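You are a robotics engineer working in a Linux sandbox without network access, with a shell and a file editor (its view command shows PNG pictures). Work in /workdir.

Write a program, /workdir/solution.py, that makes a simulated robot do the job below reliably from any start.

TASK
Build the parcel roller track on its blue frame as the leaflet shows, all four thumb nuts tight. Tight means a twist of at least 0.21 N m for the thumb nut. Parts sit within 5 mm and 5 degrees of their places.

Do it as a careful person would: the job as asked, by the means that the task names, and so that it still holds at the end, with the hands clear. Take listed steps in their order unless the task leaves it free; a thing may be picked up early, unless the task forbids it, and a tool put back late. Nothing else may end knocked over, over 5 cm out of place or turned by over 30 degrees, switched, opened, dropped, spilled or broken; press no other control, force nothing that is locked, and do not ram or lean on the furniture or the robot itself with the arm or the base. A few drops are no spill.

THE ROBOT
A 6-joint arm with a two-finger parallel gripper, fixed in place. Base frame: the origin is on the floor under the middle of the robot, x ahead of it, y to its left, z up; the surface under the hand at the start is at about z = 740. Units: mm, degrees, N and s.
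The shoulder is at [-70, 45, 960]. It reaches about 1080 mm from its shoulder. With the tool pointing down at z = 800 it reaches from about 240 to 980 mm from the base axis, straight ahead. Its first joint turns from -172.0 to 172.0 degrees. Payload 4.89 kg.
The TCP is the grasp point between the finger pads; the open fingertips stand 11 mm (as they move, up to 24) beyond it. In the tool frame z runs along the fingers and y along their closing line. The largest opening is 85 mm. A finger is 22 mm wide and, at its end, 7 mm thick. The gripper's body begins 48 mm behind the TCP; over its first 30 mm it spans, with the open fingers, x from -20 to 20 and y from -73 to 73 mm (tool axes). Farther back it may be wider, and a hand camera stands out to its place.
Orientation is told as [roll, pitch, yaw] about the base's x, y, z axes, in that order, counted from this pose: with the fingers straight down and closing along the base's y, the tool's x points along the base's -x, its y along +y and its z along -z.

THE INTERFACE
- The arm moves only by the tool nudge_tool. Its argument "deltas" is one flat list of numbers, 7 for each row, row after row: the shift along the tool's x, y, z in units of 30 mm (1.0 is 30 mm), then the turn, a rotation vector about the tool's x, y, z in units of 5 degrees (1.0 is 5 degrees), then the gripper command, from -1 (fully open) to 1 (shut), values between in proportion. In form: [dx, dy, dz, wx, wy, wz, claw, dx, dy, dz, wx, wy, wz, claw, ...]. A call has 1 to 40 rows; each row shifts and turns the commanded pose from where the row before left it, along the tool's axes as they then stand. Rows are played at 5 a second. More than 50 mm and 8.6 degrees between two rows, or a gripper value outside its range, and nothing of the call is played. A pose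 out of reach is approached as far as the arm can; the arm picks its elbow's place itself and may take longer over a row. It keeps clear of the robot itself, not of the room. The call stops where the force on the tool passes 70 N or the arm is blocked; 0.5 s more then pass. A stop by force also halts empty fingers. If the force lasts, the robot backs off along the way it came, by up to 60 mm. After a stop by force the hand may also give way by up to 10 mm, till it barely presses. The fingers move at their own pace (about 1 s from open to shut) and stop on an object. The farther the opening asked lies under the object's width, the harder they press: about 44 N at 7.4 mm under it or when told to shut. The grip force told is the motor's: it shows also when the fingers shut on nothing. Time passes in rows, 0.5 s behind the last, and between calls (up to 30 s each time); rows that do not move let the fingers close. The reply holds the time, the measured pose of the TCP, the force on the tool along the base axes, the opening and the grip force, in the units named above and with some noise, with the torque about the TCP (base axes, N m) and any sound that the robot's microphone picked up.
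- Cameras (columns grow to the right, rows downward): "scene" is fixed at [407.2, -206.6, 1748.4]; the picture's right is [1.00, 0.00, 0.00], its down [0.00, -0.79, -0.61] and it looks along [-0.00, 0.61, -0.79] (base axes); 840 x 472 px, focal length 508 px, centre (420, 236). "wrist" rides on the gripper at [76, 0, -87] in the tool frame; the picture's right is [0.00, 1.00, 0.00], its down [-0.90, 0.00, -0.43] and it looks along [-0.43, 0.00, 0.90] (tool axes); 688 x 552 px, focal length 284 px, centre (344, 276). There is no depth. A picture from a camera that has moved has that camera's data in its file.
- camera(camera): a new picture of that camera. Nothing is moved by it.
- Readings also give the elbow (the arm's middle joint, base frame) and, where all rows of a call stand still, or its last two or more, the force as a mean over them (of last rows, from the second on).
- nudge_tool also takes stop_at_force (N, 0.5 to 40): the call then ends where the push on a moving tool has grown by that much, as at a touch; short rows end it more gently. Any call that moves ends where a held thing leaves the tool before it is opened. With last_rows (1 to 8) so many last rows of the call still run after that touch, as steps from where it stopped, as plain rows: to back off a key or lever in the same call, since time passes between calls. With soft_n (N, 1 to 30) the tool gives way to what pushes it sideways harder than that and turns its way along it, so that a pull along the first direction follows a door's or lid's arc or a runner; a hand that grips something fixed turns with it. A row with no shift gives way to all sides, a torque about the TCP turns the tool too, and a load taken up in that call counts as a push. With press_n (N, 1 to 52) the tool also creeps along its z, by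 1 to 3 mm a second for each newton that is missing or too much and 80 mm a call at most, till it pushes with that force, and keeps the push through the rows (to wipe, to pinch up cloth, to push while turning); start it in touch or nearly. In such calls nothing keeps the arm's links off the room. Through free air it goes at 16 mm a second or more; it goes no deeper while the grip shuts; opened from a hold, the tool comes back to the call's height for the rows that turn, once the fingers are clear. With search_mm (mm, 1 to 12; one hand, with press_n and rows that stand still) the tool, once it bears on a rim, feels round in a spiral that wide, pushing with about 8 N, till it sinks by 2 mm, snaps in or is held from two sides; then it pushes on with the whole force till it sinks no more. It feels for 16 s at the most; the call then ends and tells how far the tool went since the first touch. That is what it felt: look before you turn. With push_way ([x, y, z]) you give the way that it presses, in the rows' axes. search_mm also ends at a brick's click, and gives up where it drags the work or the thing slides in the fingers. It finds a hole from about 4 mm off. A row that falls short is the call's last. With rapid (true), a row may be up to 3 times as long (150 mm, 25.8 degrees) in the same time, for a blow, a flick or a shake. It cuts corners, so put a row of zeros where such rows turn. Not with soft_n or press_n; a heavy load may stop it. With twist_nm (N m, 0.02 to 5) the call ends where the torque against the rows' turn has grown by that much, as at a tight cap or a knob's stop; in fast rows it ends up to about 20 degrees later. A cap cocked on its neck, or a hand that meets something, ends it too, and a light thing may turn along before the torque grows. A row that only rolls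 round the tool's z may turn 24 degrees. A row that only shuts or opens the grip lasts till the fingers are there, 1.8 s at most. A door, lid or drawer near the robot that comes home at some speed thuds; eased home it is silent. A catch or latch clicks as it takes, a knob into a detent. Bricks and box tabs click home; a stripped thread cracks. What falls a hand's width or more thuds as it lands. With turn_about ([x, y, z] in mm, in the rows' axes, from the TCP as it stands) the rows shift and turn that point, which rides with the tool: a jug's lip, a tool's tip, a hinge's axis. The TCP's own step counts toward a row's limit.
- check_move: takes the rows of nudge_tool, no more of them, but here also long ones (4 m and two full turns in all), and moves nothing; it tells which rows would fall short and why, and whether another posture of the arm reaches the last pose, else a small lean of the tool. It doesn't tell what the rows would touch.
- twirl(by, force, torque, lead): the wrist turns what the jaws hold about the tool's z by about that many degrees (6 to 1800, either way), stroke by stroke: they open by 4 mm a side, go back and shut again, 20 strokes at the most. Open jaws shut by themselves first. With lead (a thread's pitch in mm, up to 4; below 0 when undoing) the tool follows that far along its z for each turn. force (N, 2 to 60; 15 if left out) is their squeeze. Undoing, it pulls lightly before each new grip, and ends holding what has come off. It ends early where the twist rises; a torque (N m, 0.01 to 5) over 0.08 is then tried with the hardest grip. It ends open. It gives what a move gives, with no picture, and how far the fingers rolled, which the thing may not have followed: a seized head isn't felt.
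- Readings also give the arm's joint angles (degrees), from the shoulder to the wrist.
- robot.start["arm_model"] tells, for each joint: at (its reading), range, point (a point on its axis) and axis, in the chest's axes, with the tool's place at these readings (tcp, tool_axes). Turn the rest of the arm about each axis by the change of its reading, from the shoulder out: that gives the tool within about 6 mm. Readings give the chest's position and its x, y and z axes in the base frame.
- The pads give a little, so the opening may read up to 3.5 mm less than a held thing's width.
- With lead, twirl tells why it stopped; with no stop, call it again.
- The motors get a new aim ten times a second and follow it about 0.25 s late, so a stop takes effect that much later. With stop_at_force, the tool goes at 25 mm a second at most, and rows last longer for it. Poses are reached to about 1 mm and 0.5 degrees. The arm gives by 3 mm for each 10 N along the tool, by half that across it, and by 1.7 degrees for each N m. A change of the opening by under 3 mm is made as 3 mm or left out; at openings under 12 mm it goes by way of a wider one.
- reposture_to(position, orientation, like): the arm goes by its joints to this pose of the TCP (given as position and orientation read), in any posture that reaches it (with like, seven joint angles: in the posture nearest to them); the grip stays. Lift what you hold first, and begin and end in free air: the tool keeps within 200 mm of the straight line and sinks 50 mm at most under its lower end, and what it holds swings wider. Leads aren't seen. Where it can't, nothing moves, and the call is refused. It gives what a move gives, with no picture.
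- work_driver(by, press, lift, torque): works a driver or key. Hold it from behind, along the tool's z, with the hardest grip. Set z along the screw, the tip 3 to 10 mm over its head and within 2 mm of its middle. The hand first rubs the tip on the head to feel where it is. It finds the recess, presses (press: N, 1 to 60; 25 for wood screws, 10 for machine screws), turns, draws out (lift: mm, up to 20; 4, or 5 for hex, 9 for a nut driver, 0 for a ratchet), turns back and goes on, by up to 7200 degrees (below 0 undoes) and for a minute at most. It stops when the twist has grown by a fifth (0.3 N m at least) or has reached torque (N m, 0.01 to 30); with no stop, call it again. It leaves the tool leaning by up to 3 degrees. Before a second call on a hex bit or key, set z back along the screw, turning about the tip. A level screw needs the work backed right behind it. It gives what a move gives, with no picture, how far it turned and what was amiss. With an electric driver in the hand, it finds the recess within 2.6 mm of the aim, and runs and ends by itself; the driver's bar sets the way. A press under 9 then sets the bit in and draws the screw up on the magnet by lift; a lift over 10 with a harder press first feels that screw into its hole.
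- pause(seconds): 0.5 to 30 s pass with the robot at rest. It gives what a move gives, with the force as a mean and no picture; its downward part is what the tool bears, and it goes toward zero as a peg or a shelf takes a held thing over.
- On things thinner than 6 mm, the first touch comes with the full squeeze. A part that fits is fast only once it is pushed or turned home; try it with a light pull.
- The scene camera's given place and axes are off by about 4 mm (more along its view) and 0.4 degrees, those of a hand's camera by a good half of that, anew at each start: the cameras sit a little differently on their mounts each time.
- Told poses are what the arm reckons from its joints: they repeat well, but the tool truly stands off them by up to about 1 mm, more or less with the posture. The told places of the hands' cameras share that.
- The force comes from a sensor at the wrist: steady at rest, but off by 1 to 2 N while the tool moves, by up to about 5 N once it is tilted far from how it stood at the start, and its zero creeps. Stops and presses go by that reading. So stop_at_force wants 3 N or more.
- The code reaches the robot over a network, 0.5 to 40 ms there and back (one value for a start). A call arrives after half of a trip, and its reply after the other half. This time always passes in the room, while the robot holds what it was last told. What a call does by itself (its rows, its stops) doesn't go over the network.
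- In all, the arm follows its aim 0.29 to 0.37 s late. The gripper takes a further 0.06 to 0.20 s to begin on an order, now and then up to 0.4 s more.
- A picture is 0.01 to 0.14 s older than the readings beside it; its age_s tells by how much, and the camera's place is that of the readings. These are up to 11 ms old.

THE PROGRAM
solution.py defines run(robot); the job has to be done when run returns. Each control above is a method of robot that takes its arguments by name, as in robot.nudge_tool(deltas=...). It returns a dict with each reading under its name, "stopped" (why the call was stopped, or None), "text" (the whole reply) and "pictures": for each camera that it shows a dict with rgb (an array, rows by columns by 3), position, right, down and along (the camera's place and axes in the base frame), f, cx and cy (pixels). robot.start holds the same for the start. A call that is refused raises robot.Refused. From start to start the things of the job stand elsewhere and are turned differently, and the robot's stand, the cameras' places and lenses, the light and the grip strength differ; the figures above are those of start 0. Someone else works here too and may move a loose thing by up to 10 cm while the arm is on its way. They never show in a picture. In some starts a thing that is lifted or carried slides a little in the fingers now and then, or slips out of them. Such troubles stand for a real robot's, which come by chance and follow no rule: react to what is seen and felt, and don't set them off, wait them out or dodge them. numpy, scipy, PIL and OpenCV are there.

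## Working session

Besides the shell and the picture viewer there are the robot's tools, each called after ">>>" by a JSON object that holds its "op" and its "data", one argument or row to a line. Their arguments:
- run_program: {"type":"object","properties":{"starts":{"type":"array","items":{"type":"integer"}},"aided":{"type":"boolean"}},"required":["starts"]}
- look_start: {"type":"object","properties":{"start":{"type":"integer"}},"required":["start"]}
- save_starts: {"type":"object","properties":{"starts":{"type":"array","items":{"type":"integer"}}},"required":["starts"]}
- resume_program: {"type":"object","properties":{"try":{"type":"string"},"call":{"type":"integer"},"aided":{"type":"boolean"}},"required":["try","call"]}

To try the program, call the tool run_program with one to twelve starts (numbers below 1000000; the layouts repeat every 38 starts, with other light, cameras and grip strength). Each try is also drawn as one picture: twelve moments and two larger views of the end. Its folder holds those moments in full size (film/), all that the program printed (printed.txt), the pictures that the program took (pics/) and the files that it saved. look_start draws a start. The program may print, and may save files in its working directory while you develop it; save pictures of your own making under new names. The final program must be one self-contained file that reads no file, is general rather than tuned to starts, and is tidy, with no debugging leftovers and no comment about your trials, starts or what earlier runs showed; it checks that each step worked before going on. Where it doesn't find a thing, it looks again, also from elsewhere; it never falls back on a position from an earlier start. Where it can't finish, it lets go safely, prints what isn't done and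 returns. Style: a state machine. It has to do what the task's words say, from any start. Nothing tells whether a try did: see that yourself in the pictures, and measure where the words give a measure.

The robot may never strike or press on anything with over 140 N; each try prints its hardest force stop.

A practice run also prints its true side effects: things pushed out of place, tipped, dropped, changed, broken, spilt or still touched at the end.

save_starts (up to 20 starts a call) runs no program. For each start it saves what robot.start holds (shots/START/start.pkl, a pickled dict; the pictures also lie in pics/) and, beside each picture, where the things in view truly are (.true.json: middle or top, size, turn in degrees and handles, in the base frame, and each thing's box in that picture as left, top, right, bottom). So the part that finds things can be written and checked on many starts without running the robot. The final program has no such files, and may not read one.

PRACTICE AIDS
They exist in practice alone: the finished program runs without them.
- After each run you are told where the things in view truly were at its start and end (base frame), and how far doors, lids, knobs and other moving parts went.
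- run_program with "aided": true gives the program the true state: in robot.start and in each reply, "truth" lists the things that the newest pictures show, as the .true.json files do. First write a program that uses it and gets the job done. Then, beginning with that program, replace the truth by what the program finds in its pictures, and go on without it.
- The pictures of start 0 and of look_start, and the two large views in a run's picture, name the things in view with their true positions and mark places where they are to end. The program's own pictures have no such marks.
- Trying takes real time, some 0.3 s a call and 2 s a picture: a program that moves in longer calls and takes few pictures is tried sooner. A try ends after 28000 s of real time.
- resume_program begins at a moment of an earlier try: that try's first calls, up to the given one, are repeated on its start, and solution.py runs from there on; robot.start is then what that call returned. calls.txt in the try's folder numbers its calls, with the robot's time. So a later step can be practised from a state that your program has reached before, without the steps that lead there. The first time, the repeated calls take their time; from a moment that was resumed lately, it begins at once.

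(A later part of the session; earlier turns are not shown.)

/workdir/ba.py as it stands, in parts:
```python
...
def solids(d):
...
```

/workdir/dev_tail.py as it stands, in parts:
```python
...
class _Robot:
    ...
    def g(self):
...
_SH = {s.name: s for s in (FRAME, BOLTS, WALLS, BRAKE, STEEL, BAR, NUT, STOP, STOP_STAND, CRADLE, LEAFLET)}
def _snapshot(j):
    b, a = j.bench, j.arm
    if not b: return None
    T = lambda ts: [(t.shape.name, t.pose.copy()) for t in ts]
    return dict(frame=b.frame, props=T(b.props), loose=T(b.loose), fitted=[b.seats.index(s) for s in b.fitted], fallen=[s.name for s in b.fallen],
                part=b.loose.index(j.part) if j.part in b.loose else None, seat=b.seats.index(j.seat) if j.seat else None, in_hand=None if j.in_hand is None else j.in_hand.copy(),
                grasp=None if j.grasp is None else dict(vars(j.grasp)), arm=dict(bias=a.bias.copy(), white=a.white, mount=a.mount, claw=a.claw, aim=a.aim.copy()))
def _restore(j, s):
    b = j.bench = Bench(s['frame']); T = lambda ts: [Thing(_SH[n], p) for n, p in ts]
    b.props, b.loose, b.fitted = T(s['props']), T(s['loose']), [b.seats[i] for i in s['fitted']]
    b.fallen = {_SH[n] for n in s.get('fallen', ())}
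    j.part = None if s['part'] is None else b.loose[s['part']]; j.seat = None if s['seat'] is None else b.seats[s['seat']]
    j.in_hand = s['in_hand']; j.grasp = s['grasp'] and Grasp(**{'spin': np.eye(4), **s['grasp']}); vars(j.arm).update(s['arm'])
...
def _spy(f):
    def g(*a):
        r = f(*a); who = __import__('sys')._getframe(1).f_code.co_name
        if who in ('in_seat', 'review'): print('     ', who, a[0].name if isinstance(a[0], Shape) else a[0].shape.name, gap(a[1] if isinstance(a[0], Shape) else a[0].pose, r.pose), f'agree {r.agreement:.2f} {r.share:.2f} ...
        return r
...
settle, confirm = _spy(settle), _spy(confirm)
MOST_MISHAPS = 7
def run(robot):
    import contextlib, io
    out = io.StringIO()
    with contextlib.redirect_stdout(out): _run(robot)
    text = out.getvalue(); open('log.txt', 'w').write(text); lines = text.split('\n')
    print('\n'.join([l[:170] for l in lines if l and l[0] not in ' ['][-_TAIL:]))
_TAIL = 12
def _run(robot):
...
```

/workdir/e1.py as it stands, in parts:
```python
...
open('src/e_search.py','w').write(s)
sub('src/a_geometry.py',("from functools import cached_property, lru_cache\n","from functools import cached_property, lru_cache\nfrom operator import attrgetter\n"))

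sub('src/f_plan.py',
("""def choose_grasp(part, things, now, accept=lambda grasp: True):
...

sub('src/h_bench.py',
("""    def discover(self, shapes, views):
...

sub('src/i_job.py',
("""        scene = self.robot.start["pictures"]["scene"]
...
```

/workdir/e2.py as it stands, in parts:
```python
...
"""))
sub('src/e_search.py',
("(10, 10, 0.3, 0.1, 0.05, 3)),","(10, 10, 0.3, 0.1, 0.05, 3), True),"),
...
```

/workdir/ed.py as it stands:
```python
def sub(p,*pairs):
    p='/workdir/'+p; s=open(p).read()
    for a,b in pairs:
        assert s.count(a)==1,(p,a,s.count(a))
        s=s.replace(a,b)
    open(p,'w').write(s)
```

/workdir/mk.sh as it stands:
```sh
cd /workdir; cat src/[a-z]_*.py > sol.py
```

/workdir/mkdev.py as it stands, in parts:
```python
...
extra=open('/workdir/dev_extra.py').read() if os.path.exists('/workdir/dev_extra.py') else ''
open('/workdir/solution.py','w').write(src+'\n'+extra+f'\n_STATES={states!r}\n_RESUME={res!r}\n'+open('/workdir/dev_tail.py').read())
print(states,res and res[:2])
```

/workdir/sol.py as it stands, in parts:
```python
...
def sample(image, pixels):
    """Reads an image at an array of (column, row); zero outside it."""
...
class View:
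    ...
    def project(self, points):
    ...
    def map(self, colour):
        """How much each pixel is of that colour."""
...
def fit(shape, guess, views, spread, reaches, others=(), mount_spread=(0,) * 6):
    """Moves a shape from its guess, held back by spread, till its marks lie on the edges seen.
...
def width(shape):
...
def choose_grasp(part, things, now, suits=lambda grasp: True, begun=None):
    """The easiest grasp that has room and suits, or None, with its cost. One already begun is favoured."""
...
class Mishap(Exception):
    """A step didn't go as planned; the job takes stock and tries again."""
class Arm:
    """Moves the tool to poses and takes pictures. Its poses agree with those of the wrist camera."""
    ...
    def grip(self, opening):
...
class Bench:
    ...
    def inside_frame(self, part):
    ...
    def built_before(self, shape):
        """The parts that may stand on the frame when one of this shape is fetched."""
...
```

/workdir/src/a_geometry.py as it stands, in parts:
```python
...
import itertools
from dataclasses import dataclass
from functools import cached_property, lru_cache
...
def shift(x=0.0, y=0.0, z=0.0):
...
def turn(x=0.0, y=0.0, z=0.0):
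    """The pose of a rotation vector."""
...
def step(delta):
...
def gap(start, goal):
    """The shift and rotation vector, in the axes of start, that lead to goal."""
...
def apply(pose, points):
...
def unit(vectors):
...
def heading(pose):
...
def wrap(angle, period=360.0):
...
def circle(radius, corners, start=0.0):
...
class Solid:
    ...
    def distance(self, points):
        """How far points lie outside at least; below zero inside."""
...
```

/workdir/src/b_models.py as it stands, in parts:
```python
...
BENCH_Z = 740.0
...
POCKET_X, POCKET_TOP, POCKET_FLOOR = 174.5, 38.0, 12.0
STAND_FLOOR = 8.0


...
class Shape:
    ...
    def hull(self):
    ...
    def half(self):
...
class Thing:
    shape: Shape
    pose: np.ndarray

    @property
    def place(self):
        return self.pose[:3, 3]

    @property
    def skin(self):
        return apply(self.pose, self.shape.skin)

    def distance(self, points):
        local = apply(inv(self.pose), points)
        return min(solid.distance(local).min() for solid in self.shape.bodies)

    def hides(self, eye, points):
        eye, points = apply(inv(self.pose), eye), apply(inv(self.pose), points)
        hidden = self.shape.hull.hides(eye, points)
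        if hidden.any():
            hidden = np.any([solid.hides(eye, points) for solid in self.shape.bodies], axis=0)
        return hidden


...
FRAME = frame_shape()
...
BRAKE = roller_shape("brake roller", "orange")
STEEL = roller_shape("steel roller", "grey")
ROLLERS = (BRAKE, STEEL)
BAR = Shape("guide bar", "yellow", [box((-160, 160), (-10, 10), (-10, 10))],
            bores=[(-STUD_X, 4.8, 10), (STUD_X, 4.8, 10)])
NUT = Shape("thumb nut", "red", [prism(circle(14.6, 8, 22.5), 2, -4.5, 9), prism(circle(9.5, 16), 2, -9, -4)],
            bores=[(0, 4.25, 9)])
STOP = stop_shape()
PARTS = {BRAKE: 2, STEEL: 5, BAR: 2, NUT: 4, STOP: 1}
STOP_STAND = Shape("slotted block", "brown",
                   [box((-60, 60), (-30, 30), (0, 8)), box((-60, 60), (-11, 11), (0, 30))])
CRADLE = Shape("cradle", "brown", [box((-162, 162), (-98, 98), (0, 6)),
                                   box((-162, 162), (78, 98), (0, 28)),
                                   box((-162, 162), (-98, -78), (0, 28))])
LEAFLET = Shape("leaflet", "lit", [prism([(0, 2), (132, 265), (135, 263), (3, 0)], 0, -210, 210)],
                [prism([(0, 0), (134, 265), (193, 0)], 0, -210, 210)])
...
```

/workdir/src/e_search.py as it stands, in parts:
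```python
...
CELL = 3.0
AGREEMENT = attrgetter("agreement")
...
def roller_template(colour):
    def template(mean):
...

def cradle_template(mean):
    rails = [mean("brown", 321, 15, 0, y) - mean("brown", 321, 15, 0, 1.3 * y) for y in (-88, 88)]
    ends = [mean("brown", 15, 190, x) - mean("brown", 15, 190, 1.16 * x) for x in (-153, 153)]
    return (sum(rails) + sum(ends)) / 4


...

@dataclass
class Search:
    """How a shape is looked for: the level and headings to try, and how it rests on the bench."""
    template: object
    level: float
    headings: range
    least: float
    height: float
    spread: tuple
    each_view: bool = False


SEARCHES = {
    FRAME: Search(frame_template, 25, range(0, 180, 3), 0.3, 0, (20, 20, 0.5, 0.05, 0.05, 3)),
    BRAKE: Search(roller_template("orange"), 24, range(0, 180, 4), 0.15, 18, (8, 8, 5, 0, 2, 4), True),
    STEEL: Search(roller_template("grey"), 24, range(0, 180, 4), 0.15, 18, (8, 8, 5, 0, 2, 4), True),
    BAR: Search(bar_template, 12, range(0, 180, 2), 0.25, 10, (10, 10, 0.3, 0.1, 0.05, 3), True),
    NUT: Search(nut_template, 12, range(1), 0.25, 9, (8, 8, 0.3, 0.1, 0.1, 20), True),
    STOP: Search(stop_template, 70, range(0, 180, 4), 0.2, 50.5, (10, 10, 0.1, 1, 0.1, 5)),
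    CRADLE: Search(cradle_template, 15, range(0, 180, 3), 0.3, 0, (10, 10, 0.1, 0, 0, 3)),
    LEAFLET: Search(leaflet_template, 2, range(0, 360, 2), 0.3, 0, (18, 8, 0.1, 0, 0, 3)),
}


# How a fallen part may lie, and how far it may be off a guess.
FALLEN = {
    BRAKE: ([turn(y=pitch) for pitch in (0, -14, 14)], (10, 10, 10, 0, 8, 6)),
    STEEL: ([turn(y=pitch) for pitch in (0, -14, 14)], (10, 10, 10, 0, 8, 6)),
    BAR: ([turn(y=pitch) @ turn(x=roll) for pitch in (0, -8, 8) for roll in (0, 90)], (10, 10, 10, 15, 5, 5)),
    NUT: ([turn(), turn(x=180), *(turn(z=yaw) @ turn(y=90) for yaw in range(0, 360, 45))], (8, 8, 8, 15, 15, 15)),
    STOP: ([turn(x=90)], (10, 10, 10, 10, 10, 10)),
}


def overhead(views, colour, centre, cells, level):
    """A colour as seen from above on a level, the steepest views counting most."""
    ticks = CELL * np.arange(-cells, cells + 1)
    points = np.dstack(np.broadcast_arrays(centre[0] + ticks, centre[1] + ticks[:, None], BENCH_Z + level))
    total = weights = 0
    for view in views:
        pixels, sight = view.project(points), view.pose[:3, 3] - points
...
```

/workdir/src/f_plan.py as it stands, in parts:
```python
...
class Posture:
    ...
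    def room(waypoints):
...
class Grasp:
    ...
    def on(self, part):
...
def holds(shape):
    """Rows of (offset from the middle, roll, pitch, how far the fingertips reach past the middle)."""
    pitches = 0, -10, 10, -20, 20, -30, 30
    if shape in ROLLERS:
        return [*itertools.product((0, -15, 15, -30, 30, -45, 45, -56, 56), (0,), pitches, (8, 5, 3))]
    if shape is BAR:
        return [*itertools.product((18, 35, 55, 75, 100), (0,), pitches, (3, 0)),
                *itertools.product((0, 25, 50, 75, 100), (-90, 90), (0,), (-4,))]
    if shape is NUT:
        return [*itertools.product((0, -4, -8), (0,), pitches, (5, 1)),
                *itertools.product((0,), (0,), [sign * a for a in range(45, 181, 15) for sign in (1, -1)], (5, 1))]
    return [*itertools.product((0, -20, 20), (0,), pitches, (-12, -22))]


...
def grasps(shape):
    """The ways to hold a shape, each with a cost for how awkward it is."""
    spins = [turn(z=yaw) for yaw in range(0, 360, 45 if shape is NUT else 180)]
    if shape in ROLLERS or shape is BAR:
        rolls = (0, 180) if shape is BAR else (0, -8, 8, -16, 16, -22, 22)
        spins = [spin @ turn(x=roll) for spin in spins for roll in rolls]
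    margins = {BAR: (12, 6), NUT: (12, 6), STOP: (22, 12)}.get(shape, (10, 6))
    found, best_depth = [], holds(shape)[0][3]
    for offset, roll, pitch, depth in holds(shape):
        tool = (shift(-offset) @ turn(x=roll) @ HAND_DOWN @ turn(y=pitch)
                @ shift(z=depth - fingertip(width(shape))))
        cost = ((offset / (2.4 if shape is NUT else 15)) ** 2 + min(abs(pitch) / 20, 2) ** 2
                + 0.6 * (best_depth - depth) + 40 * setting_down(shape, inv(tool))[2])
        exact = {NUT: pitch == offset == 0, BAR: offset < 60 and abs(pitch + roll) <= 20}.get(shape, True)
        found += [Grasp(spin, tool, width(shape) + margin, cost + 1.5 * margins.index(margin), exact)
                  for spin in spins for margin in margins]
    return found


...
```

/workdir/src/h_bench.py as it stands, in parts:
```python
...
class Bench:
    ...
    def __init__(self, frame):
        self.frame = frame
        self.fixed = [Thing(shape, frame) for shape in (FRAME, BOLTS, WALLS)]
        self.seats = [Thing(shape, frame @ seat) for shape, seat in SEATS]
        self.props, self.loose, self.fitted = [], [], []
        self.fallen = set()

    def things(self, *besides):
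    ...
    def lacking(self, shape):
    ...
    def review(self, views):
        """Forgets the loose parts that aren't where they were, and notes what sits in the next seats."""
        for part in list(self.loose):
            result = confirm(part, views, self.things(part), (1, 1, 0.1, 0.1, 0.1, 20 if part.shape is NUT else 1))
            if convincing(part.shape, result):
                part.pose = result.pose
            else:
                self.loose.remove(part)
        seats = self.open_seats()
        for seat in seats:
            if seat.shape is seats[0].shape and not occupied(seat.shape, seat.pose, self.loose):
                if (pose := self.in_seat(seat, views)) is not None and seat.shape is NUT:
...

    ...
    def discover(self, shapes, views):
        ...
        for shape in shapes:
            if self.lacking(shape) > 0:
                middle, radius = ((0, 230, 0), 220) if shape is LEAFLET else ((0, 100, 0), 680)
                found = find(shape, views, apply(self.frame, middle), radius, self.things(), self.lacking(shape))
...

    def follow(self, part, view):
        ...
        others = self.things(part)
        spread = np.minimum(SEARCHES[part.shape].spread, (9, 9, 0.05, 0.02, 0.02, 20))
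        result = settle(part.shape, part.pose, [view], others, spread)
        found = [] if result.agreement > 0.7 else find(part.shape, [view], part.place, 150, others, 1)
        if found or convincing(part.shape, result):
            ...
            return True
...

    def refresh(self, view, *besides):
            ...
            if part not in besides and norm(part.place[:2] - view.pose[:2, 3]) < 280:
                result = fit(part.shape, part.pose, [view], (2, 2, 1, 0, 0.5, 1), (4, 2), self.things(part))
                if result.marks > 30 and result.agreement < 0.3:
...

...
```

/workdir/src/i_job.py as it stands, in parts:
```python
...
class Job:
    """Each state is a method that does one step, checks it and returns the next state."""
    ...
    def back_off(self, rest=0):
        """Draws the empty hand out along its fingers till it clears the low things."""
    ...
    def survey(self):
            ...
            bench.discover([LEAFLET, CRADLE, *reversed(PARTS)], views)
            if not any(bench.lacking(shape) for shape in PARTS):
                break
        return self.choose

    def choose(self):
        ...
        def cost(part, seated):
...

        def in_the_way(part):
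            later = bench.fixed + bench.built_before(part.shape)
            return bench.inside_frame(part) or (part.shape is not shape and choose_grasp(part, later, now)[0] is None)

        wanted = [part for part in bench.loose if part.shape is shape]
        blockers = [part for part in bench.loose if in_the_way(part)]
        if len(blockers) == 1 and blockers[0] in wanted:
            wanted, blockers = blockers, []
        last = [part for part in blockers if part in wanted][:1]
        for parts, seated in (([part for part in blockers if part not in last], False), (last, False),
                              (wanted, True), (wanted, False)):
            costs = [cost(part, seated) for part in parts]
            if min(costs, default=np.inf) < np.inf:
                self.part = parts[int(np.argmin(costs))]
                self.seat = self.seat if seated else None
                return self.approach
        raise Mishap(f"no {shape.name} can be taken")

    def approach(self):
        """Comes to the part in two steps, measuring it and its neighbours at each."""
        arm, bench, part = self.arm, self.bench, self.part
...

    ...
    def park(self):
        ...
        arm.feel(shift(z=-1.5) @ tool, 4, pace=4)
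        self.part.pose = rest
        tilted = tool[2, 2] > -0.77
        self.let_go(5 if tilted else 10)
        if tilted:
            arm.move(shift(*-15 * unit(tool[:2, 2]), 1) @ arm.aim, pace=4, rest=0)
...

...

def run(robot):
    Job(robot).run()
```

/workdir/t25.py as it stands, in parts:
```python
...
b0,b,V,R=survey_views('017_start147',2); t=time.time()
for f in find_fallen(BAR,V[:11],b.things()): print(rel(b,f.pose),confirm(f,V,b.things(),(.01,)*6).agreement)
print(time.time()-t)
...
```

View /workdir/v/s.png

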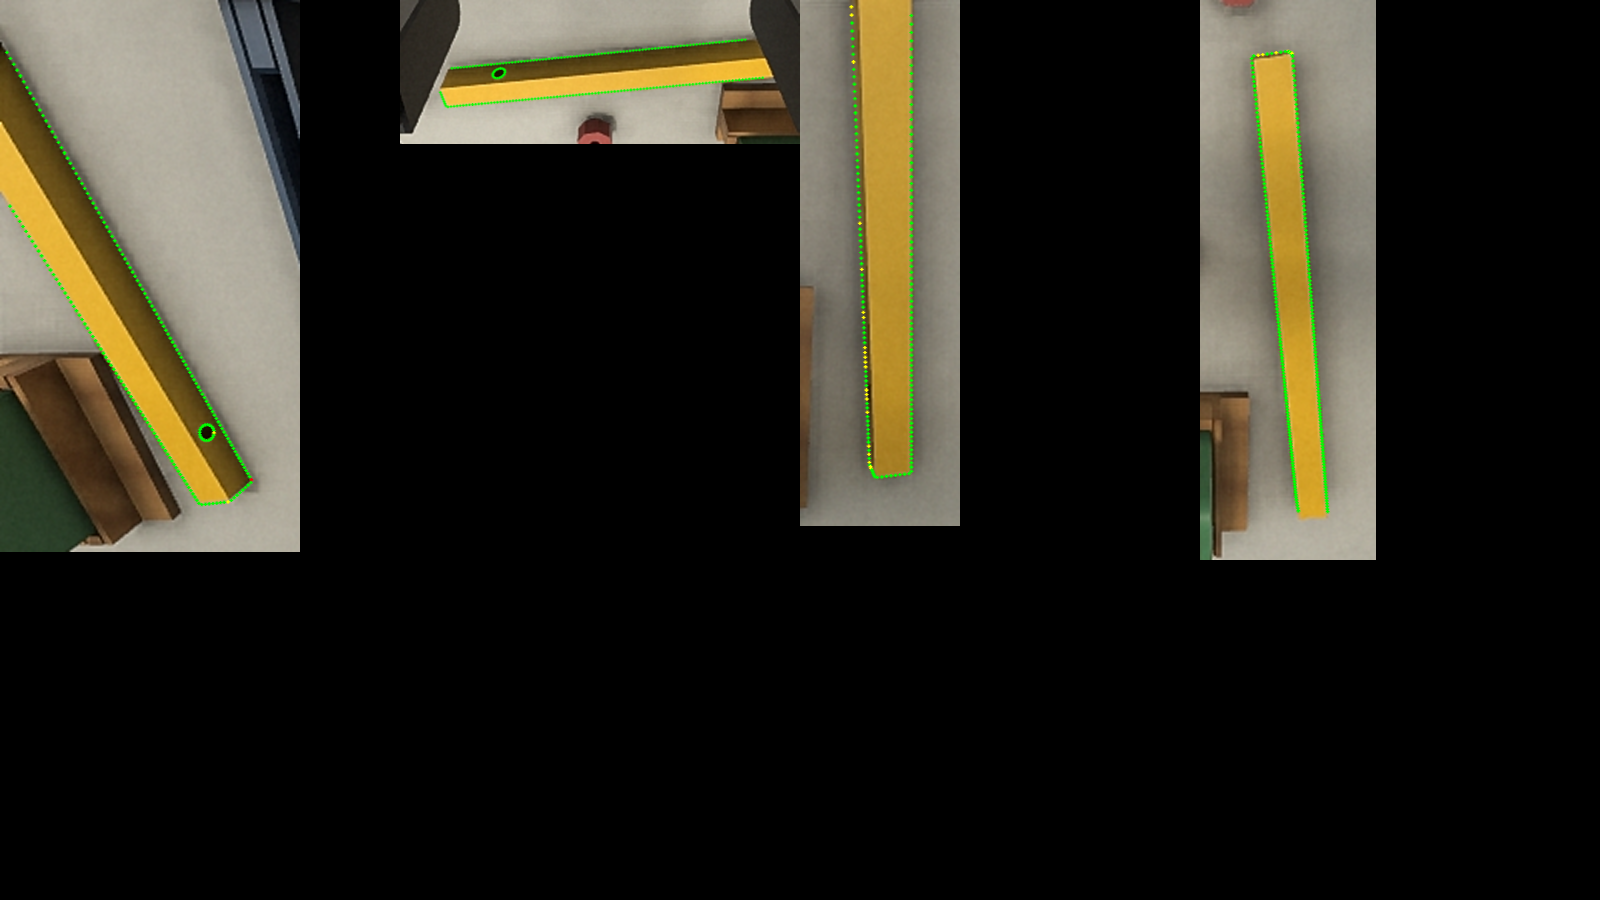

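```bash
cd /workdir && cat > e3.py <<'EOF'
from ed import sub
s=open('src/e_search.py').read()
i=s.index('@dataclass\nclass Search:')
s=s[:i]+'''@dataclass
class Search:
    """How a shape is looked for: the level and headings to try, and how it may rest."""
    template: object
    level: float
    headings: range
    least: float
    height: float
    spread: tuple
    each_view: bool = False
    stances: tuple = ()


SEARCHES = {
    FRAME: Search(frame_template, 25, range(0, 180, 3), 0.3, 0, (20, 20, 0.5, 0.05, 0.05, 3)),
    BRAKE: Search(roller_template("orange"), 24, range(0, 180, 4), 0.15, 18, (8, 8, 5, 0, 2, 4), True),
    STEEL: Search(roller_template("grey"), 24, range(0, 180, 4), 0.15, 18, (8, 8, 5, 0, 2, 4), True),
    BAR: Search(bar_template, 12, range(0, 180, 3), 0.25, 10, (10, 10, 0.3, 0.1, 0.05, 3), True),
    NUT: Search(nut_template, 12, range(1), 0.25, 9, (8, 8, 0.3, 0.1, 0.1, 20), True),
    STOP: Search(stop_template, 70, range(0, 180, 4), 0.2, 50.5, (10, 10, 0.1, 1, 0.1, 5)),
    CRADLE: Search(cradle_template, 15, range(0, 180, 3), 0.3, 0, (10, 10, 0.1, 0, 0, 3)),
    LEAFLET: Search(leaflet_template, 2, range(0, 360, 2), 0.3, 0, (18, 8, 0.1, 0, 0, 3)),
}
FALLEN = {
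    **{shape: replace(SEARCHES[shape], spread=(10, 10, 10, 0, 8, 6),
                      stances=[turn(y=pitch) for pitch in (0, -14, 14)]) for shape in ROLLERS},
    BAR: replace(SEARCHES[BAR], spread=(10, 10, 10, 10, 5, 5),
                 stances=[turn(y=pitch) @ turn(x=roll) for pitch in (0, -8, 8) for roll in (0, 90)]),
    NUT: replace(SEARCHES[NUT], spread=(8, 8, 8, 15, 15, 15),
                 stances=[turn(), turn(x=180), *(turn(z=yaw) @ turn(y=90) for yaw in range(0, 360, 45))]),
    STOP: Search(plate_template, 8, range(0, 180, 6), 0.2, 4, (10,) * 6,
                 stances=[turn(*tilt) @ turn(x=90) for tilt in [(0, 0), *circle(30, 4)]]),
}


def overhead(views, colour, centre, cells, level):
    """A colour as seen from above on a level, the steepest views counting most."""
    ticks = CELL * np.arange(-cells, cells + 1)
    points = np.dstack(np.broadcast_arrays(centre[0] + ticks, centre[1] + ticks[:, None], BENCH_Z + level))
    total = weights = 0
    for view in views:
        pixels, sight = view.project(points), view.pose[:3, 3] - points
        weight = sample(view.clear, pixels) * (sight[..., 2] / norm(sight, axis=2)) ** 2
        total = total + weight * sample(cv2.GaussianBlur(view.map(colour), (0, 0), 1), pixels)
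        weights = weights + weight
    return np.float32(total / np.maximum(weights, 0.15))


def peaks(shape, search, views, centre, radius, lift):
    """Where the template answers within the radius, as rows of (score, x, y, lift, heading)."""
    cells = int((radius + norm(shape.half[:2]) + 30) / CELL)
    layer = lru_cache(None)(lambda colour: overhead(views, colour, centre, cells, search.level + lift))
    size, rows = (2 * cells + 1,) * 2, []
    for angle in search.headings:
        spin = cv2.getRotationMatrix2D((cells, cells), angle, 1)
        turned = lru_cache(None)(lambda colour: cv2.warpAffine(layer(colour), spin, size))

        def mean(colour, length, width, x=0, y=0):
            window = int(length / CELL) | 1, int(width / CELL) | 1
            return np.roll(cv2.blur(turned(colour), window), (-round(y / CELL), -round(x / CELL)), (0, 1))

        score = search.template(mean)
        for i, j in np.argwhere((score > search.least) & (score == cv2.dilate(score, np.ones((9, 9))))):
            offset = apply(turn(z=angle), ((j - cells) * CELL, (i - cells) * CELL, 0))[:2]
            if norm(offset) < radius:
                rows.append((score[i, j], *(centre[:2] + offset), lift, angle))
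    return rows


def guesses(shape, views, centre, radius, fallen=False):
    """Rough poses of the shape within the radius, with their scores, the likeliest first."""
    search, rows = (FALLEN if fallen else SEARCHES)[shape], []
    for lift in (0, 22, 45, 68) if fallen else (0,):
        if search.each_view and len(views) > 1:
            rows += [row for view in views for row in peaks(shape, search, [view], view.pose[:2, 3], 380, lift)
                     if norm(row[1:3] - centre[:2]) < radius]
        else:
            rows += peaks(shape, search, views, centre, radius, lift)
    kept = []
    for score, x, y, lift, angle in sorted(rows, reverse=True):
        pose = shift(x, y, BENCH_Z + search.height + lift) @ turn(z=angle)
        if not any(overlap(shape, pose, other) for _, other in kept):
            kept.append((score, pose))
    return kept


def on_bench(pose):
    return shift(*pose[:2, 3], BENCH_Z) @ turn(z=heading(pose))


def levelled(pose):
    return shift(z=pose[2, 3] - BENCH_Z) @ on_bench(pose)


def overlap(shape, pose, other):
    """Whether two poses of a shape are too alike to be two things."""
    offset = apply(inv(on_bench(other)), pose[:3, 3])
    parallel = shape is NUT or abs(wrap(heading(pose) - heading(other), 180)) < 20
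    return parallel and (abs(offset[:2]) < np.maximum(shape.half[:2] * (0.3, 1), 14)).all()


def same_sight(view, guess, thing):
    """Whether a guess is only the thing itself, taken to lie on another level."""
    sight = guess[:3, 3] - view.pose[:3, 3]
    return overlap(thing.shape, shift(*sight * (thing.place[2] - guess[2, 3]) / sight[2]) @ guess, thing.pose)


def laid(shape, pose):
    """The nearest pose in which a shape rests on the bench."""
    if shape in ROLLERS:
        pose = levelled(pose)
    elif shape is NUT and abs(pose[2, 2]) < 0.7:
        pose = max((pose @ turn(z=yaw) for yaw in range(0, 360, 45)), key=lambda option: option[2, 0])
    up = pose[2, :3]
    off = np.cross(np.sign(up) * (abs(up) == abs(up).max()), up)
    pose = pose @ turn(*unit(off) * np.degrees(np.arcsin(norm(off))))
    return shift(z=BENCH_Z - apply(pose, shape.hull.corners)[:, 2].min()) @ pose


def rests(shape, pose):
    error = gap(pose, laid(shape, pose))
    return norm(error[:3]) < 1.5 and norm(error[3:]) < 2


def sliding(shape, pose, play):
    """The spread of a part that can only slide and swivel on what it lies on."""
    upright = pose[2, :3] ** 2
    return np.r_[play * (1 - upright) + 0.05, (20 if shape is NUT else play / 2) * upright + 0.02]


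def best_views(shape, pose, views):
    """The few views that show a shape in this pose most fully and from nearest."""
    def worth(view):
        shown = sample(view.clear, view.project(apply(pose, shape.solids[0].wire))).mean()
        return shown / norm(view.pose[:3, 3] - pose[:3, 3]) ** 2

    return sorted(views, key=worth)[-4:]


def confirm(thing, views, others, spread):
    """Fits a thing that should be just where it is thought to be."""
    return fit(thing.shape, thing.pose, best_views(thing.shape, thing.pose, views), spread, (4, 2, 2), others)


def settle(shape, guess, views, others, spread, persist=True):
    """Fits a shape from a rough guess; if it persists, it tries again beside a middling fit."""
    def attempt(start):
        rough = fit(shape, start, views, spread, (10, 6, 4), others)
        return fit(shape, rough.pose, views, spread, (3, 2), others)

    views = best_views(shape, guess, views)
    others = [thing for thing in others if norm(thing.place - guess[:3, 3]) < 450]
    best = max(attempt(guess), fit(shape, guess, views, spread, (4, 3, 2), others), key=AGREEMENT)
    for axis, sign in itertools.product((1, 5, 0), (1, -1)):
        if persist and 0.3 < best.agreement < 0.75:
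            best = max(best, attempt(best.pose @ step(sign * spread[axis] * np.eye(6)[axis])), key=AGREEMENT)
    return best


def convincing(shape, result):
    return result.agreement > (0.65 if shape is BAR else 0.55) and result.marks > (30 if shape is NUT else 60)


def occupied(shape, pose, things):
    """Whether one of the parts among the things takes up that room."""
    core = apply(pose, np.outer((-0.6, 0, 0.6), shape.half * (1, 0, 0)))
    return any(thing.distance(core) < 0 for thing in things if thing.shape in PARTS)


def accept(shape, results, others):
    """The things that the convincing fits stand for, the best first."""
    found = []
    for result in sorted(results, key=lambda result: -result.agreement - 0.06 * rests(shape, result.pose)):
        pose = result.pose
        if convincing(shape, result) and not occupied(shape, pose, found + others):
            if rests(shape, pose):
                pose = laid(shape, pose)
            elif norm(gap(levelled(pose), pose)) < 1.8:
                pose = levelled(pose)
            found.append(Thing(shape, pose))
    return found


def find(shape, views, centre, radius, others, most):
    """The things of a shape that stand as usual within the radius, besides the others."""
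    results = []
    for _, guess in guesses(shape, views, centre, radius)[:most + 4 + sum(t.shape is shape for t in others)]:
        if not any(thing.shape is shape and overlap(shape, guess, thing.pose) for thing in others):
            stand = [Thing(STOP_STAND, on_bench(guess))] if shape is STOP else []
            results.append(settle(shape, guess, views, others + stand, SEARCHES[shape].spread))
    return accept(shape, results, others)[:most]


def find_fallen(shape, views, others, most):
    """The things of a shape that lie anyhow, besides the others: spotted in one view, fitted to all."""
    search, spotted, results = FALLEN[shape], [], []
    for view in views:
        new = [guess for _, guess in guesses(shape, [view], view.pose[:3, 3], 330, fallen=True)
               if not any(thing.shape is shape and same_sight(view, guess, thing) for thing in others)]
        spotted += [settle(shape, guess @ stance, [view], others, search.spread, persist=False)
                    for guess in new[:most + 1] for stance in search.stances]
    for thing in accept(shape, spotted, others)[:most + 3]:
        for start in thing.pose, *(levelled(thing.pose) @ stance for stance in search.stances):
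            results.append(settle(shape, start, views, others, search.spread, persist=False))
            flat = laid(shape, results[-1].pose)
            if abs(flat[2, 3] - results[-1].pose[2, 3]) < 8:
                results.append(settle(shape, flat, views, others, sliding(shape, flat, 8), persist=False))
    return accept(shape, results, others)[:most]

'''
s=s.replace('''def cradle_template''','''def plate_template(mean):
    return 2 * mean("green", 99, 81) - 1.5 * mean("green", 129, 111)


def cradle_template''')
open('src/e_search.py','w').write(s)
sub('src/a_geometry.py',("import dataclass","import dataclass, replace"))
sub('src/b_models.py',("STAND_FLOOR = 8.0\n",""))
sub('src/h_bench.py',
("""            if self.lacking(shape) > 0:
                middle""","""            if shape in self.fallen and self.lacking(shape) > 0:
                self.loose += find_fallen(shape, views, self.things(), self.lacking(shape))
            if self.lacking(shape) > 0:
                middle"""),
("(1, 1, 0.1, 0.1, 0.1, 20 if part.shape is NUT else 1))","sliding(part.shape, part.pose, 1.5))"),
("""        spread = np.minimum(SEARCHES[part.shape].spread, (9, 9, 0.05, 0.02, 0.02, 20))
        result = settle(part.shape, part.pose, [view], others, spread)
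""","""        result = settle(part.shape, part.pose, [view], others, sliding(part.shape, part.pose, 8))
"""),
("(2, 2, 1, 0, 0.5, 1), (4, 2), self.things(part))","sliding(part.shape, part.pose, 2), (4, 2), self.things(part))"),
("""        self.fallen = set()
""","""        self.fallen, self.failed_grasps = set(), []
"""))
sub('src/f_plan.py',
("""        return [*itertools.product((0, -15, 15, -30, 30, -45, 45, -56, 56), (0,), pitches, (8, 5, 3))]
""","""        return [*itertools.product((0, -15, 15, -30, 30, -45, 45, -56, 56), (0,), pitches, (8, 5, 3)),
                *itertools.product((0, -30, 30, -56, 56), (0,), (0, -20, 20), (0, -3))]
"""),
("(0, -8, 8, -16, 16, -22, 22)","(0, -8, 8, -16, 16, -22, 22, -30, 30, -38, 38)"),
("abs(pitch + roll) <= 20}.get(shape, True)","abs(pitch + roll) <= 20, STOP: True}.get(shape, depth > 0)"))
sub('src/i_job.py',
("""            if not any(bench.lacking(shape) for shape in PARTS):
                break
""","""            lacking = {shape for shape in PARTS if bench.lacking(shape) > 0}
            if not lacking:
                break
        bench.fallen |= lacking
"""))
sub('src/h_bench.py',("self.fallen, self.failed_grasps = set(), []","self.fallen = set()"))
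EOF
python3 e3.py; sh mk.sh; sed -i 's/V\[:11\],b.things())/V[:11],b.things(),1)/' t25.py; python3 t25.py
```

```text
['[232.   8.  10.] h93 up[-0.  0.  1.]', '[203. -18.  10.] h93 up[-0. -0.  1.]'] 8.09211802482605
[316.  31.  11.] h97 up[ 0.  1. -0.] 0.8495179362459828
21.090808868408203
[-310.  -90.   33.] h160 up[-0.2  -0.    0.98] 0.9463755231259623
19.87608551979065
[-312.  111.   33.] h166 up[-0.19  0.    0.98] 0.9416241284860558
17.96155333518982
```

```bash
cd /workdir && cat > e4.py <<'EOF'
from ed import sub
s=open('src/i_job.py').read()
i=s.index('        def in_the_way(part):'); j=s.index('    def approach(self):')
s=s[:i]+'''        def in_the_way(part):
            later = bench.fixed + bench.built_before(part.shape)
            return (part.fallen or bench.inside_frame(part)) if part.shape is shape else (
                bench.inside_frame(part) or (rests(part.shape, part.pose) and choose_grasp(part, later, now)[0] is None))

        wanted = [part for part in bench.loose if part.shape is shape]
        blockers = [part for part in bench.loose if in_the_way(part)]
        inside = [part for part in blockers if bench.inside_frame(part)]
        neighbours = [part for part in bench.loose if any(part.distance(other.skin) < 20 for other in wanted)]
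        for parts, seated in (([part for part in blockers if part not in wanted], False),
                              ([part for part in blockers if part in wanted and inside in ([], [part])], True),
                              (blockers, False), (wanted, True), (wanted, False), (neighbours, False)):
            costs = [cost(part, seated) for part in parts]
            if min(costs, default=np.inf) < np.inf:
                self.part = parts[int(np.argmin(costs))]
                self.seat = self.seat if seated else None
                return self.approach
        raise Mishap(f"no {shape.name} can be taken")

'''+s[j:]
open('src/i_job.py','w').write(s)
sub('src/i_job.py',("""        self.part.pose = rest
""","""        self.part.pose, self.part.fallen = rest, False
"""),
("""        tilted = tool[2, 2] > -0.77
""","""        tilted = tool[2, 2] > -0.77
        self.in_doubt |= tilted
"""))
sub('src/b_models.py',("""    shape: Shape
    pose: np.ndarray
""","""    shape: Shape
    pose: np.ndarray
    fallen: bool = False
"""))
sub('src/e_search.py',("""persist=False))
    return accept(shape, results, others)[:most]
""","""persist=False))
    return [replace(thing, fallen=True) for thing in accept(shape, results, others)[:most]]
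"""))
sub('dev_tail.py',("T = lambda ts: [(t.shape.name, t.pose.copy()) for t in ts]","T = lambda ts: [(t.shape.name, t.pose.copy()) for t in ts]"),
("fallen=[s.name for s in b.fallen],","fallen=[s.name for s in b.fallen], flags=[t.fallen for t in b.loose], doubt=j.in_doubt,"),
("    b.fallen = {_SH[n] for n in s.get('fallen', ())}\n","    b.fallen = {_SH[n] for n in s.get('fallen', ())}; j.in_doubt = s.get('doubt', False)\n    for t, f in zip(b.loose, s.get('flags', ())): t.fallen = f\n"),
("MOST_MISHAPS = 7\n","MOST_MISHAPS = globals().get('_MISHAPS', 7)\n"),
("""def run(robot):
    import contextlib""","""_ff = find_fallen
def find_fallen(shape, views, others, most):
    got = _ff(shape, views, others, most); F = inv(others[0].pose)
    for t in got: print('      fallen', shape.name, (F @ t.pose)[:3, 3].round(), round(heading(F @ t.pose)), 'up', t.pose[2, :3], 'agree %.2f' % confirm(t, views, others, (.01,) * 6).agreement)
    return got
def run(robot):
    import contextlib"""),
("if who in ('in_seat', 'review'):","if who == 'in_seat' and r.agreement > .25 or who == 'review' and r.agreement < .7:"))
EOF
python3 e4.py
cat > drop_extra.py <<'EOF'
# ---- test harness: drops held parts at random; skips the long tightening
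_MISHAPS = 99
_DROP = dict(p={'brake roller': .5, 'steel roller': .4, 'guide bar': .7, 'thumb nut': .7, 'end stop': 0}, most=1)
_play, _run0 = Arm.play, Job.run
def _jr(self):
    self.arm.job = self; self.rng = np.random.default_rng(int(abs(self.arm.pose[:3, 3]).sum() * 10 + self.arm.white.sum() * 100) + globals().get('_SEED', 0)); self.countdown = None; self.dropped = 0; self.stuck = 0
    _run0(self)
Job.run = _jr
_lift = Job.lift
def lift(self):
    nxt = _lift(self)
    self.countdown = int(self.rng.integers(2, 14)) if self.dropped < _DROP['most'] and self.rng.random() < _DROP['p'][self.part.shape.name] else None
    return nxt
Job.lift = lift
def _pl(self, poses, **o):
    j = getattr(self, 'job', None)
    if j and j.in_hand is not None and j.countdown is not None and not o:
        if j.countdown < len(poses):
            k, j.countdown = j.countdown, None; j.dropped += 1
            chunk, deltas = poses[:min(k + 3, 40)], []
            opened = float(1 - 2 * (width(j.part.shape) + 30) / 85)
            for i, (a, b) in enumerate(zip([self.aim, *chunk], chunk)): deltas += [*gap(a, b) / (30, 30, 30, 5, 5, 5), self.claw if i < k else opened]
            deltas += [0] * 6 + [opened] + [0] * 6 + [opened]
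            self.reading = self.robot.nudge_tool(deltas=[float(v) for v in deltas[:280]]); self.aim = self.pose; self.claw = opened
            return 'DROP: the held thing left the tool'
        j.countdown -= len(poses)
    return _play(self, poses, **o)
Arm.play = _pl
_si, _ck, _rc = Job.set_in, Job.check, Job.recover
def set_in(self): self.countdown = None; return _si(self)
def check(self):
    self.dropped = self.stuck = 0
    if self.part.shape is NUT and not globals().get('_TIGHTEN'):
        self.back_off(); self.bench.loose.remove(self.part); self.bench.fitted.append(self.seat); return self.choose
    return _ck(self)
def recover(self):
    self.countdown = None; self.stuck += 1
    return self.finish if self.stuck > 3 else _rc(self)
Job.set_in, Job.check, Job.recover = set_in, check, recover
if not globals().get('_TIGHTEN'):
    def tighten(self): self.arm.grip(41); return self.check
    Job.tighten = tighten
EOF
cp drop_extra.py dev_extra.py; python3 mkdev.py
```

```text
['approach', 'calibrate', 'carry', 'check', 'choose', 'find_frame', 'finish', 'lift', 'park', 'recover', 'set_in', 'start_thread', 'survey', 'take', 'tighten'] None
```

>>> {"op": "run_program", "data": {
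  "starts": [6,9,10,13,14,15]
}}

```text
start 6: the program ran to its end; ended at 136 s after 82 calls; force stops 0; side effects: none; picture: runs/018_start6/film.png
truly, at the start (base frame, mm): steel roller middle [279.0, 925.0, 754.0], turned 78.0 degrees; steel roller middle [84.0, 632.0, 763.0], turned 43.0 degrees; steel roller middle [154.0, 698.0, 763.0], turned 43.0 degrees; brake roller middle [432.0, 468.0, 754.0], turned -105.0 degrees; steel roller middle [119.0, 665.0, 763.0], turned 43.0 degrees; steel roller middle [188.0, 730.0, 763.0], turned 43.0 degrees; brake roller middle [49.0, 599.0, 763.0], turned 43.0 degrees; guide bar middle [567.0, 322.0, 750.0], turned 46.0 degrees; guide bar middle [598.0, 293.0, 750.0], turned 45.0 degrees; end stop middle [727.0, 301.0, 790.0], turned -37.0 degrees; thumb nut middle [364.0, 266.0, 749.0], turned 19.0 degrees; thumb nut middle [855.0, 301.0, 749.0], turned 4.0 degrees; thumb nut middle [263.0, 436.0, 749.0], turned 20.0 degrees; thumb nut middle [566.0, 162.0, 749.0], turned 57.0 degrees; slotted block middle [727.0, 301.0, 755.0], turned -37.0 degrees
truly, at the end (base frame, mm): steel roller middle [84.0, 632.0, 763.0], turned 43.0 degrees; steel roller middle [154.0, 698.0, 763.0], turned 43.0 degrees; brake roller middle [400.0, 505.0, 775.0], turned 135.0 degrees; steel roller middle [117.0, 667.0, 763.0], turned 43.0 degrees; brake roller middle [174.0, 561.0, 777.0], turned -22.0 degrees; guide bar middle [567.0, 322.0, 750.0], turned 46.0 degrees; guide bar middle [598.0, 293.0, 750.0], turned 45.0 degrees; end stop middle [727.0, 301.0, 790.0], turned -37.0 degrees; thumb nut middle [364.0, 266.0, 749.0], turned 19.0 degrees; thumb nut middle [855.0, 301.0, 749.0], turned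 4.0 degrees; thumb nut middle [263.0, 436.0, 749.0], turned 20.0 degrees; thumb nut middle [566.0, 162.0, 749.0], turned 57.0 degrees; slotted block middle [727.0, 301.0, 755.0], turned -37.0 degrees
carry: the arm stopped on its way: DROP: the held thing left the tool
Traceback (most recent call last):
TypeError: _spy.<locals>.g() got an unexpected keyword argument 'persist'
END sim 136s real 164s cpu 25 calls 82 pics 34

start 9: the program ran to its end; ended at 111 s after 64 calls; force stops 0; side effects: none; picture: runs/018_start9/film.png
truly, at the start (base frame, mm): steel roller middle [948.0, -253.0, 754.0], turned -25.0 degrees; steel roller middle [708.0, -26.0, 763.0], turned -51.0 degrees; steel roller middle [769.0, -100.0, 763.0], turned -51.0 degrees; brake roller middle [830.0, -174.0, 763.0], turned -51.0 degrees; steel roller middle [738.0, -63.0, 763.0], turned -51.0 degrees; steel roller middle [799.0, -137.0, 763.0], turned -51.0 degrees; brake roller middle [458.0, -216.0, 754.0], turned 108.0 degrees; guide bar middle [371.0, -514.0, 750.0], turned -49.0 degrees; guide bar middle [456.0, -696.0, 750.0], turned -37.0 degrees; end stop middle [284.0, -706.0, 790.0], turned -123.0 degrees; thumb nut middle [456.0, -419.0, 749.0], turned 79.0 degrees; thumb nut middle [352.0, -329.0, 749.0], turned -46.0 degrees; thumb nut middle [187.0, -468.0, 749.0], turned -103.0 degrees; thumb nut middle [314.0, -364.0, 749.0], turned 104.0 degrees
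truly, at the end (base frame, mm): steel roller middle [948.0, -253.0, 754.0], turned -25.0 degrees; steel roller middle [769.0, -100.0, 763.0], turned -51.0 degrees; brake roller middle [830.0, -174.0, 763.0], turned -51.0 degrees; steel roller middle [799.0, -137.0, 763.0], turned -51.0 degrees; brake roller middle [458.0, -216.0, 754.0], turned 108.0 degrees; guide bar middle [371.0, -514.0, 750.0], turned -49.0 degrees; guide bar middle [456.0, -696.0, 750.0], turned -37.0 degrees; end stop middle [284.0, -706.0, 790.0], turned -123.0 degrees; thumb nut middle [399.0, -308.0, 749.0], turned 79.0 degrees; thumb nut middle [352.0, -329.0, 749.0], turned -46.0 degrees; thumb nut middle [187.0, -468.0, 749.0], turned -103.0 degrees; thumb nut middle [314.0, -364.0, 749.0], turned 104.0 degrees; slotted block middle [284.0, -706.0, 755.0], turned -123.0 degrees
park: the arm stopped on its way: DROP: the held thing left the tool
Traceback (most recent call last):
TypeError: _spy.<locals>.g() got an unexpected keyword argument 'persist'
END sim 111s real 172s cpu 25 calls 64 pics 28

start 10: the program ran to its end; ended at 131 s after 78 calls; force stops 0; side effects: none; picture: runs/018_start10/film.png
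truly, at the start (base frame, mm): steel roller middle [314.0, 765.0, 759.0], turned -36.0 degrees; steel roller middle [114.0, 634.0, 763.0], turned 41.0 degrees; steel roller middle [160.0, 410.0, 754.0], turned -126.0 degrees; brake roller middle [264.0, 820.0, 759.0], turned 132.0 degrees; steel roller middle [150.0, 665.0, 763.0], turned 41.0 degrees; steel roller middle [298.0, 447.0, 754.0], turned -172.0 degrees; brake roller middle [78.0, 602.0, 763.0], turned 41.0 degrees; guide bar middle [542.0, 231.0, 750.0], turned 48.0 degrees; guide bar middle [562.0, 187.0, 750.0], turned 45.0 degrees; end stop middle [601.0, 124.0, 790.0], turned -50.0 degrees; thumb nut middle [376.0, 148.0, 749.0], turned 146.0 degrees; thumb nut middle [539.0, 12.0, 749.0], turned 145.0 degrees; thumb nut middle [675.0, 61.0, 749.0], turned -158.0 degrees; thumb nut middle [509.0, 61.0, 749.0], turned 41.0 degrees; leaflet middle [605.0, 602.0, 873.0], turned -51.0 degrees; slotted block middle [601.0, 124.0, 755.0], turned -50.0 degrees
truly, at the end (base frame, mm): steel roller middle [312.0, 767.0, 759.0], turned -36.0 degrees; steel roller middle [114.0, 634.0, 763.0], turned 41.0 degrees; steel roller middle [160.0, 410.0, 754.0], turned -126.0 degrees; brake roller middle [266.0, 818.0, 759.0], turned 132.0 degrees; steel roller middle [150.0, 665.0, 763.0], turned 41.0 degrees; steel roller middle [409.0, 557.0, 754.0], turned -135.0 degrees; brake roller middle [380.0, 431.0, 781.0], turned -7.0 degrees; guide bar middle [542.0, 231.0, 750.0], turned 48.0 degrees; guide bar middle [562.0, 187.0, 750.0], turned 45.0 degrees; end stop middle [601.0, 124.0, 790.0], turned -50.0 degrees; thumb nut middle [376.0, 148.0, 749.0], turned 146.0 degrees; thumb nut middle [539.0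, 12.0, 749.0], turned 145.0 degrees; thumb nut middle [675.0, 61.0, 749.0], turned -158.0 degrees; thumb nut middle [509.0, 61.0, 749.0], turned 41.0 degrees; slotted block middle [601.0, 124.0, 755.0], turned -50.0 degrees
carry: the arm stopped on its way: DROP: the held thing left the tool
Traceback (most recent call last):
TypeError: _spy.<locals>.g() got an unexpected keyword argument 'persist'
END sim 131s real 160s cpu 25 calls 78 pics 31

start 13: the program ran to its end; ended at 134 s after 78 calls; force stops 0; side effects: none; picture: runs/018_start13/film.png
truly, at the start (base frame, mm): steel roller middle [313.0, 912.0, 754.0], turned 31.0 degrees; steel roller middle [266.0, 418.0, 754.0], turned -137.0 degrees; steel roller middle [163.0, 703.0, 763.0], turned 42.0 degrees; brake roller middle [234.0, 767.0, 763.0], turned 42.0 degrees; steel roller middle [409.0, 489.0, 754.0], turned 177.0 degrees; steel roller middle [199.0, 735.0, 763.0], turned 42.0 degrees; brake roller middle [57.0, 607.0, 763.0], turned 42.0 degrees; guide bar middle [612.0, 311.0, 750.0], turned 43.0 degrees; guide bar middle [632.0, 267.0, 750.0], turned 45.0 degrees; end stop middle [679.0, 161.0, 790.0], turned -59.0 degrees; thumb nut middle [526.0, 430.0, 749.0], turned -155.0 degrees; thumb nut middle [408.0, 262.0, 749.0], turned 124.0 degrees; thumb nut middle [590.0, 81.0, 749.0], turned 179.0 degrees; thumb nut middle [486.0, 134.0, 749.0], turned 72.0 degrees; slotted block middle [679.0, 161.0, 755.0], turned -59.0 degrees
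truly, at the end (base frame, mm): steel roller middle [313.0, 912.0, 754.0], turned 31.0 degrees; steel roller middle [266.0, 418.0, 754.0], turned -137.0 degrees; steel roller middle [163.0, 703.0, 763.0], turned 42.0 degrees; brake roller middle [234.0, 767.0, 763.0], turned 42.0 degrees; steel roller middle [503.0, 596.0, 754.0], turned -135.0 degrees; steel roller middle [199.0, 735.0, 763.0], turned 42.0 degrees; brake roller middle [57.0, 607.0, 763.0], turned 42.0 degrees; guide bar middle [612.0, 311.0, 750.0], turned 43.0 degrees; guide bar middle [632.0, 267.0, 750.0], turned 45.0 degrees; end stop middle [679.0, 161.0, 790.0], turned -59.0 degrees; thumb nut middle [526.0, 430.0, 749.0], turned -161.0 degrees; thumb nut middle [408.0, 262.0, 749.0], turned 124.0 degrees; thumb nut middle [590.0, 81.0, 749.0], turned 179.0 degrees; thumb nut middle [486.0, 134.0, 749.0], turned 72.0 degrees; slotted block middle [679.0, 161.0, 755.0], turned -59.0 degrees
park: the arm stopped on its way: DROP: the held thing left the tool
Traceback (most recent call last):
TypeError: _spy.<locals>.g() got an unexpected keyword argument 'persist'
END sim 134s real 178s cpu 26 calls 78 pics 31

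start 14: the program ran to its end; ended at 111 s after 62 calls; force stops 0; side effects: none; picture: runs/018_start14/film.png
truly, at the start (base frame, mm): steel roller middle [367.0, 890.0, 754.0], turned 101.0 degrees; steel roller middle [88.0, 710.0, 763.0], turned 39.0 degrees; steel roller middle [163.0, 770.0, 763.0], turned 39.0 degrees; brake roller middle [237.0, 830.0, 763.0], turned 39.0 degrees; steel roller middle [314.0, 516.0, 754.0], turned -92.0 degrees; steel roller middle [200.0, 800.0, 763.0], turned 39.0 degrees; brake roller middle [51.0, 680.0, 763.0], turned 39.0 degrees; guide bar middle [503.0, 286.0, 750.0], turned -134.0 degrees; guide bar middle [660.0, 346.0, 750.0], turned -130.0 degrees; end stop middle [692.0, 255.0, 790.0], turned -48.0 degrees; thumb nut middle [551.0, 100.0, 749.0], turned -123.0 degrees; thumb nut middle [602.0, 165.0, 749.0], turned 82.0 degrees; thumb nut middle [680.0, 66.0, 749.0], turned -88.0 degrees; thumb nut middle [492.0, 192.0, 749.0], turned -68.0 degrees; roller cradle middle [163.0, 770.0, 754.0], turned 39.0 degrees
truly, at the end (base frame, mm): steel roller middle [367.0, 890.0, 754.0], turned 101.0 degrees; steel roller middle [88.0, 710.0, 763.0], turned 39.0 degrees; steel roller middle [163.0, 770.0, 763.0], turned 39.0 degrees; brake roller middle [237.0, 830.0, 763.0], turned 39.0 degrees; steel roller middle [307.0, 501.0, 754.0], turned -98.0 degrees; steel roller middle [200.0, 800.0, 763.0], turned 39.0 degrees; brake roller middle [51.0, 680.0, 763.0], turned 39.0 degrees; guide bar middle [503.0, 286.0, 750.0], turned -134.0 degrees; guide bar middle [660.0, 346.0, 750.0], turned -130.0 degrees; end stop middle [692.0, 255.0, 790.0], turned -48.0 degrees; thumb nut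 middle [551.0, 100.0, 749.0], turned -123.0 degrees; thumb nut middle [602.0, 165.0, 749.0], turned 82.0 degrees; thumb nut middle [680.0, 66.0, 749.0], turned -88.0 degrees; thumb nut middle [492.0, 192.0, 749.0], turned -68.0 degrees; slotted block middle [692.0, 255.0, 755.0], turned -48.0 degrees
park: the arm stopped on its way: DROP: the held thing left the tool
Traceback (most recent call last):
TypeError: _spy.<locals>.g() got an unexpected keyword argument 'persist'
END sim 111s real 171s cpu 26 calls 62 pics 28

start 15: the program ran to its end; ended at 109 s after 62 calls; force stops 0; side effects: none; picture: runs/018_start15/film.png
truly, at the start (base frame, mm): steel roller middle [715.0, 572.0, 763.0], turned -2.0 degrees; steel roller middle [476.0, 578.0, 763.0], turned -2.0 degrees; steel roller middle [571.0, 575.0, 763.0], turned -2.0 degrees; brake roller middle [586.0, 266.0, 754.0], turned 168.0 degrees; steel roller middle [524.0, 577.0, 763.0], turned -2.0 degrees; steel roller middle [619.0, 574.0, 763.0], turned -2.0 degrees; brake roller middle [428.0, 579.0, 763.0], turned -2.0 degrees; guide bar middle [630.0, -13.0, 750.0], turned -1.0 degrees; guide bar middle [555.0, -53.0, 750.0], turned 0.0 degrees; end stop middle [674.0, -135.0, 790.0], turned -103.0 degrees; thumb nut middle [389.0, 82.0, 749.0], turned 65.0 degrees; thumb nut middle [656.0, -272.0, 749.0], turned -56.0 degrees; thumb nut middle [640.0, 124.0, 749.0], turned -49.0 degrees; thumb nut middle [428.0, 144.0, 749.0], turned -145.0 degrees
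truly, at the end (base frame, mm): steel roller middle [715.0, 572.0, 763.0], turned -2.0 degrees; steel roller middle [476.0, 578.0, 763.0], turned -2.0 degrees; steel roller middle [571.0, 575.0, 763.0], turned -2.0 degrees; brake roller middle [586.0, 266.0, 754.0], turned 168.0 degrees; steel roller middle [524.0, 577.0, 763.0], turned -2.0 degrees; brake roller middle [428.0, 579.0, 763.0], turned -2.0 degrees; guide bar middle [630.0, -13.0, 750.0], turned -1.0 degrees; guide bar middle [555.0, -53.0, 750.0], turned 0.0 degrees; end stop middle [674.0, -135.0, 790.0], turned -103.0 degrees; thumb nut middle [389.0, 82.0, 749.0], turned 65.0 degrees; thumb nut middle [656.0, -272.0, 749.0], turned -56.0 degrees; thumb nut middle [732.0, 125.0, 749.0], turned -49.0 degrees; thumb nut middle [428.0, 144.0, 749.0], turned -145.0 degrees; slotted block middle [674.0, -135.0, 755.0], turned -103.0 degrees
park: the arm stopped on its way: DROP: the held thing left the tool
Traceback (most recent call last):
TypeError: _spy.<locals>.g() got an unexpected keyword argument 'persist'
END sim 109s real 166s cpu 24 calls 62 pics 28
```

```bash
cd /workdir && python3 - <<'EOF'
from ed import sub
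sub('dev_tail.py',("""    def g(*a):
        r = f(*a);""","""    def g(*a, **k):
        r = f(*a, **k);"""),("_TAIL = 12","_TAIL = 12"),
("""[l[:170] for l in lines if l and l[0] not in ' ['][-_TAIL:]""","""[l[:110].replace('the arm stopped on its way: ', '') for l in lines if l and l[0] not in ' [' and 'DROP' not in l][-_TAIL:]"""))
EOF
python3 mkdev.py
```

```text
['approach', 'calibrate', 'carry', 'check', 'choose', 'find_frame', 'finish', 'lift', 'park', 'recover', 'set_in', 'start_thread', 'survey', 'take', 'tighten'] None
```

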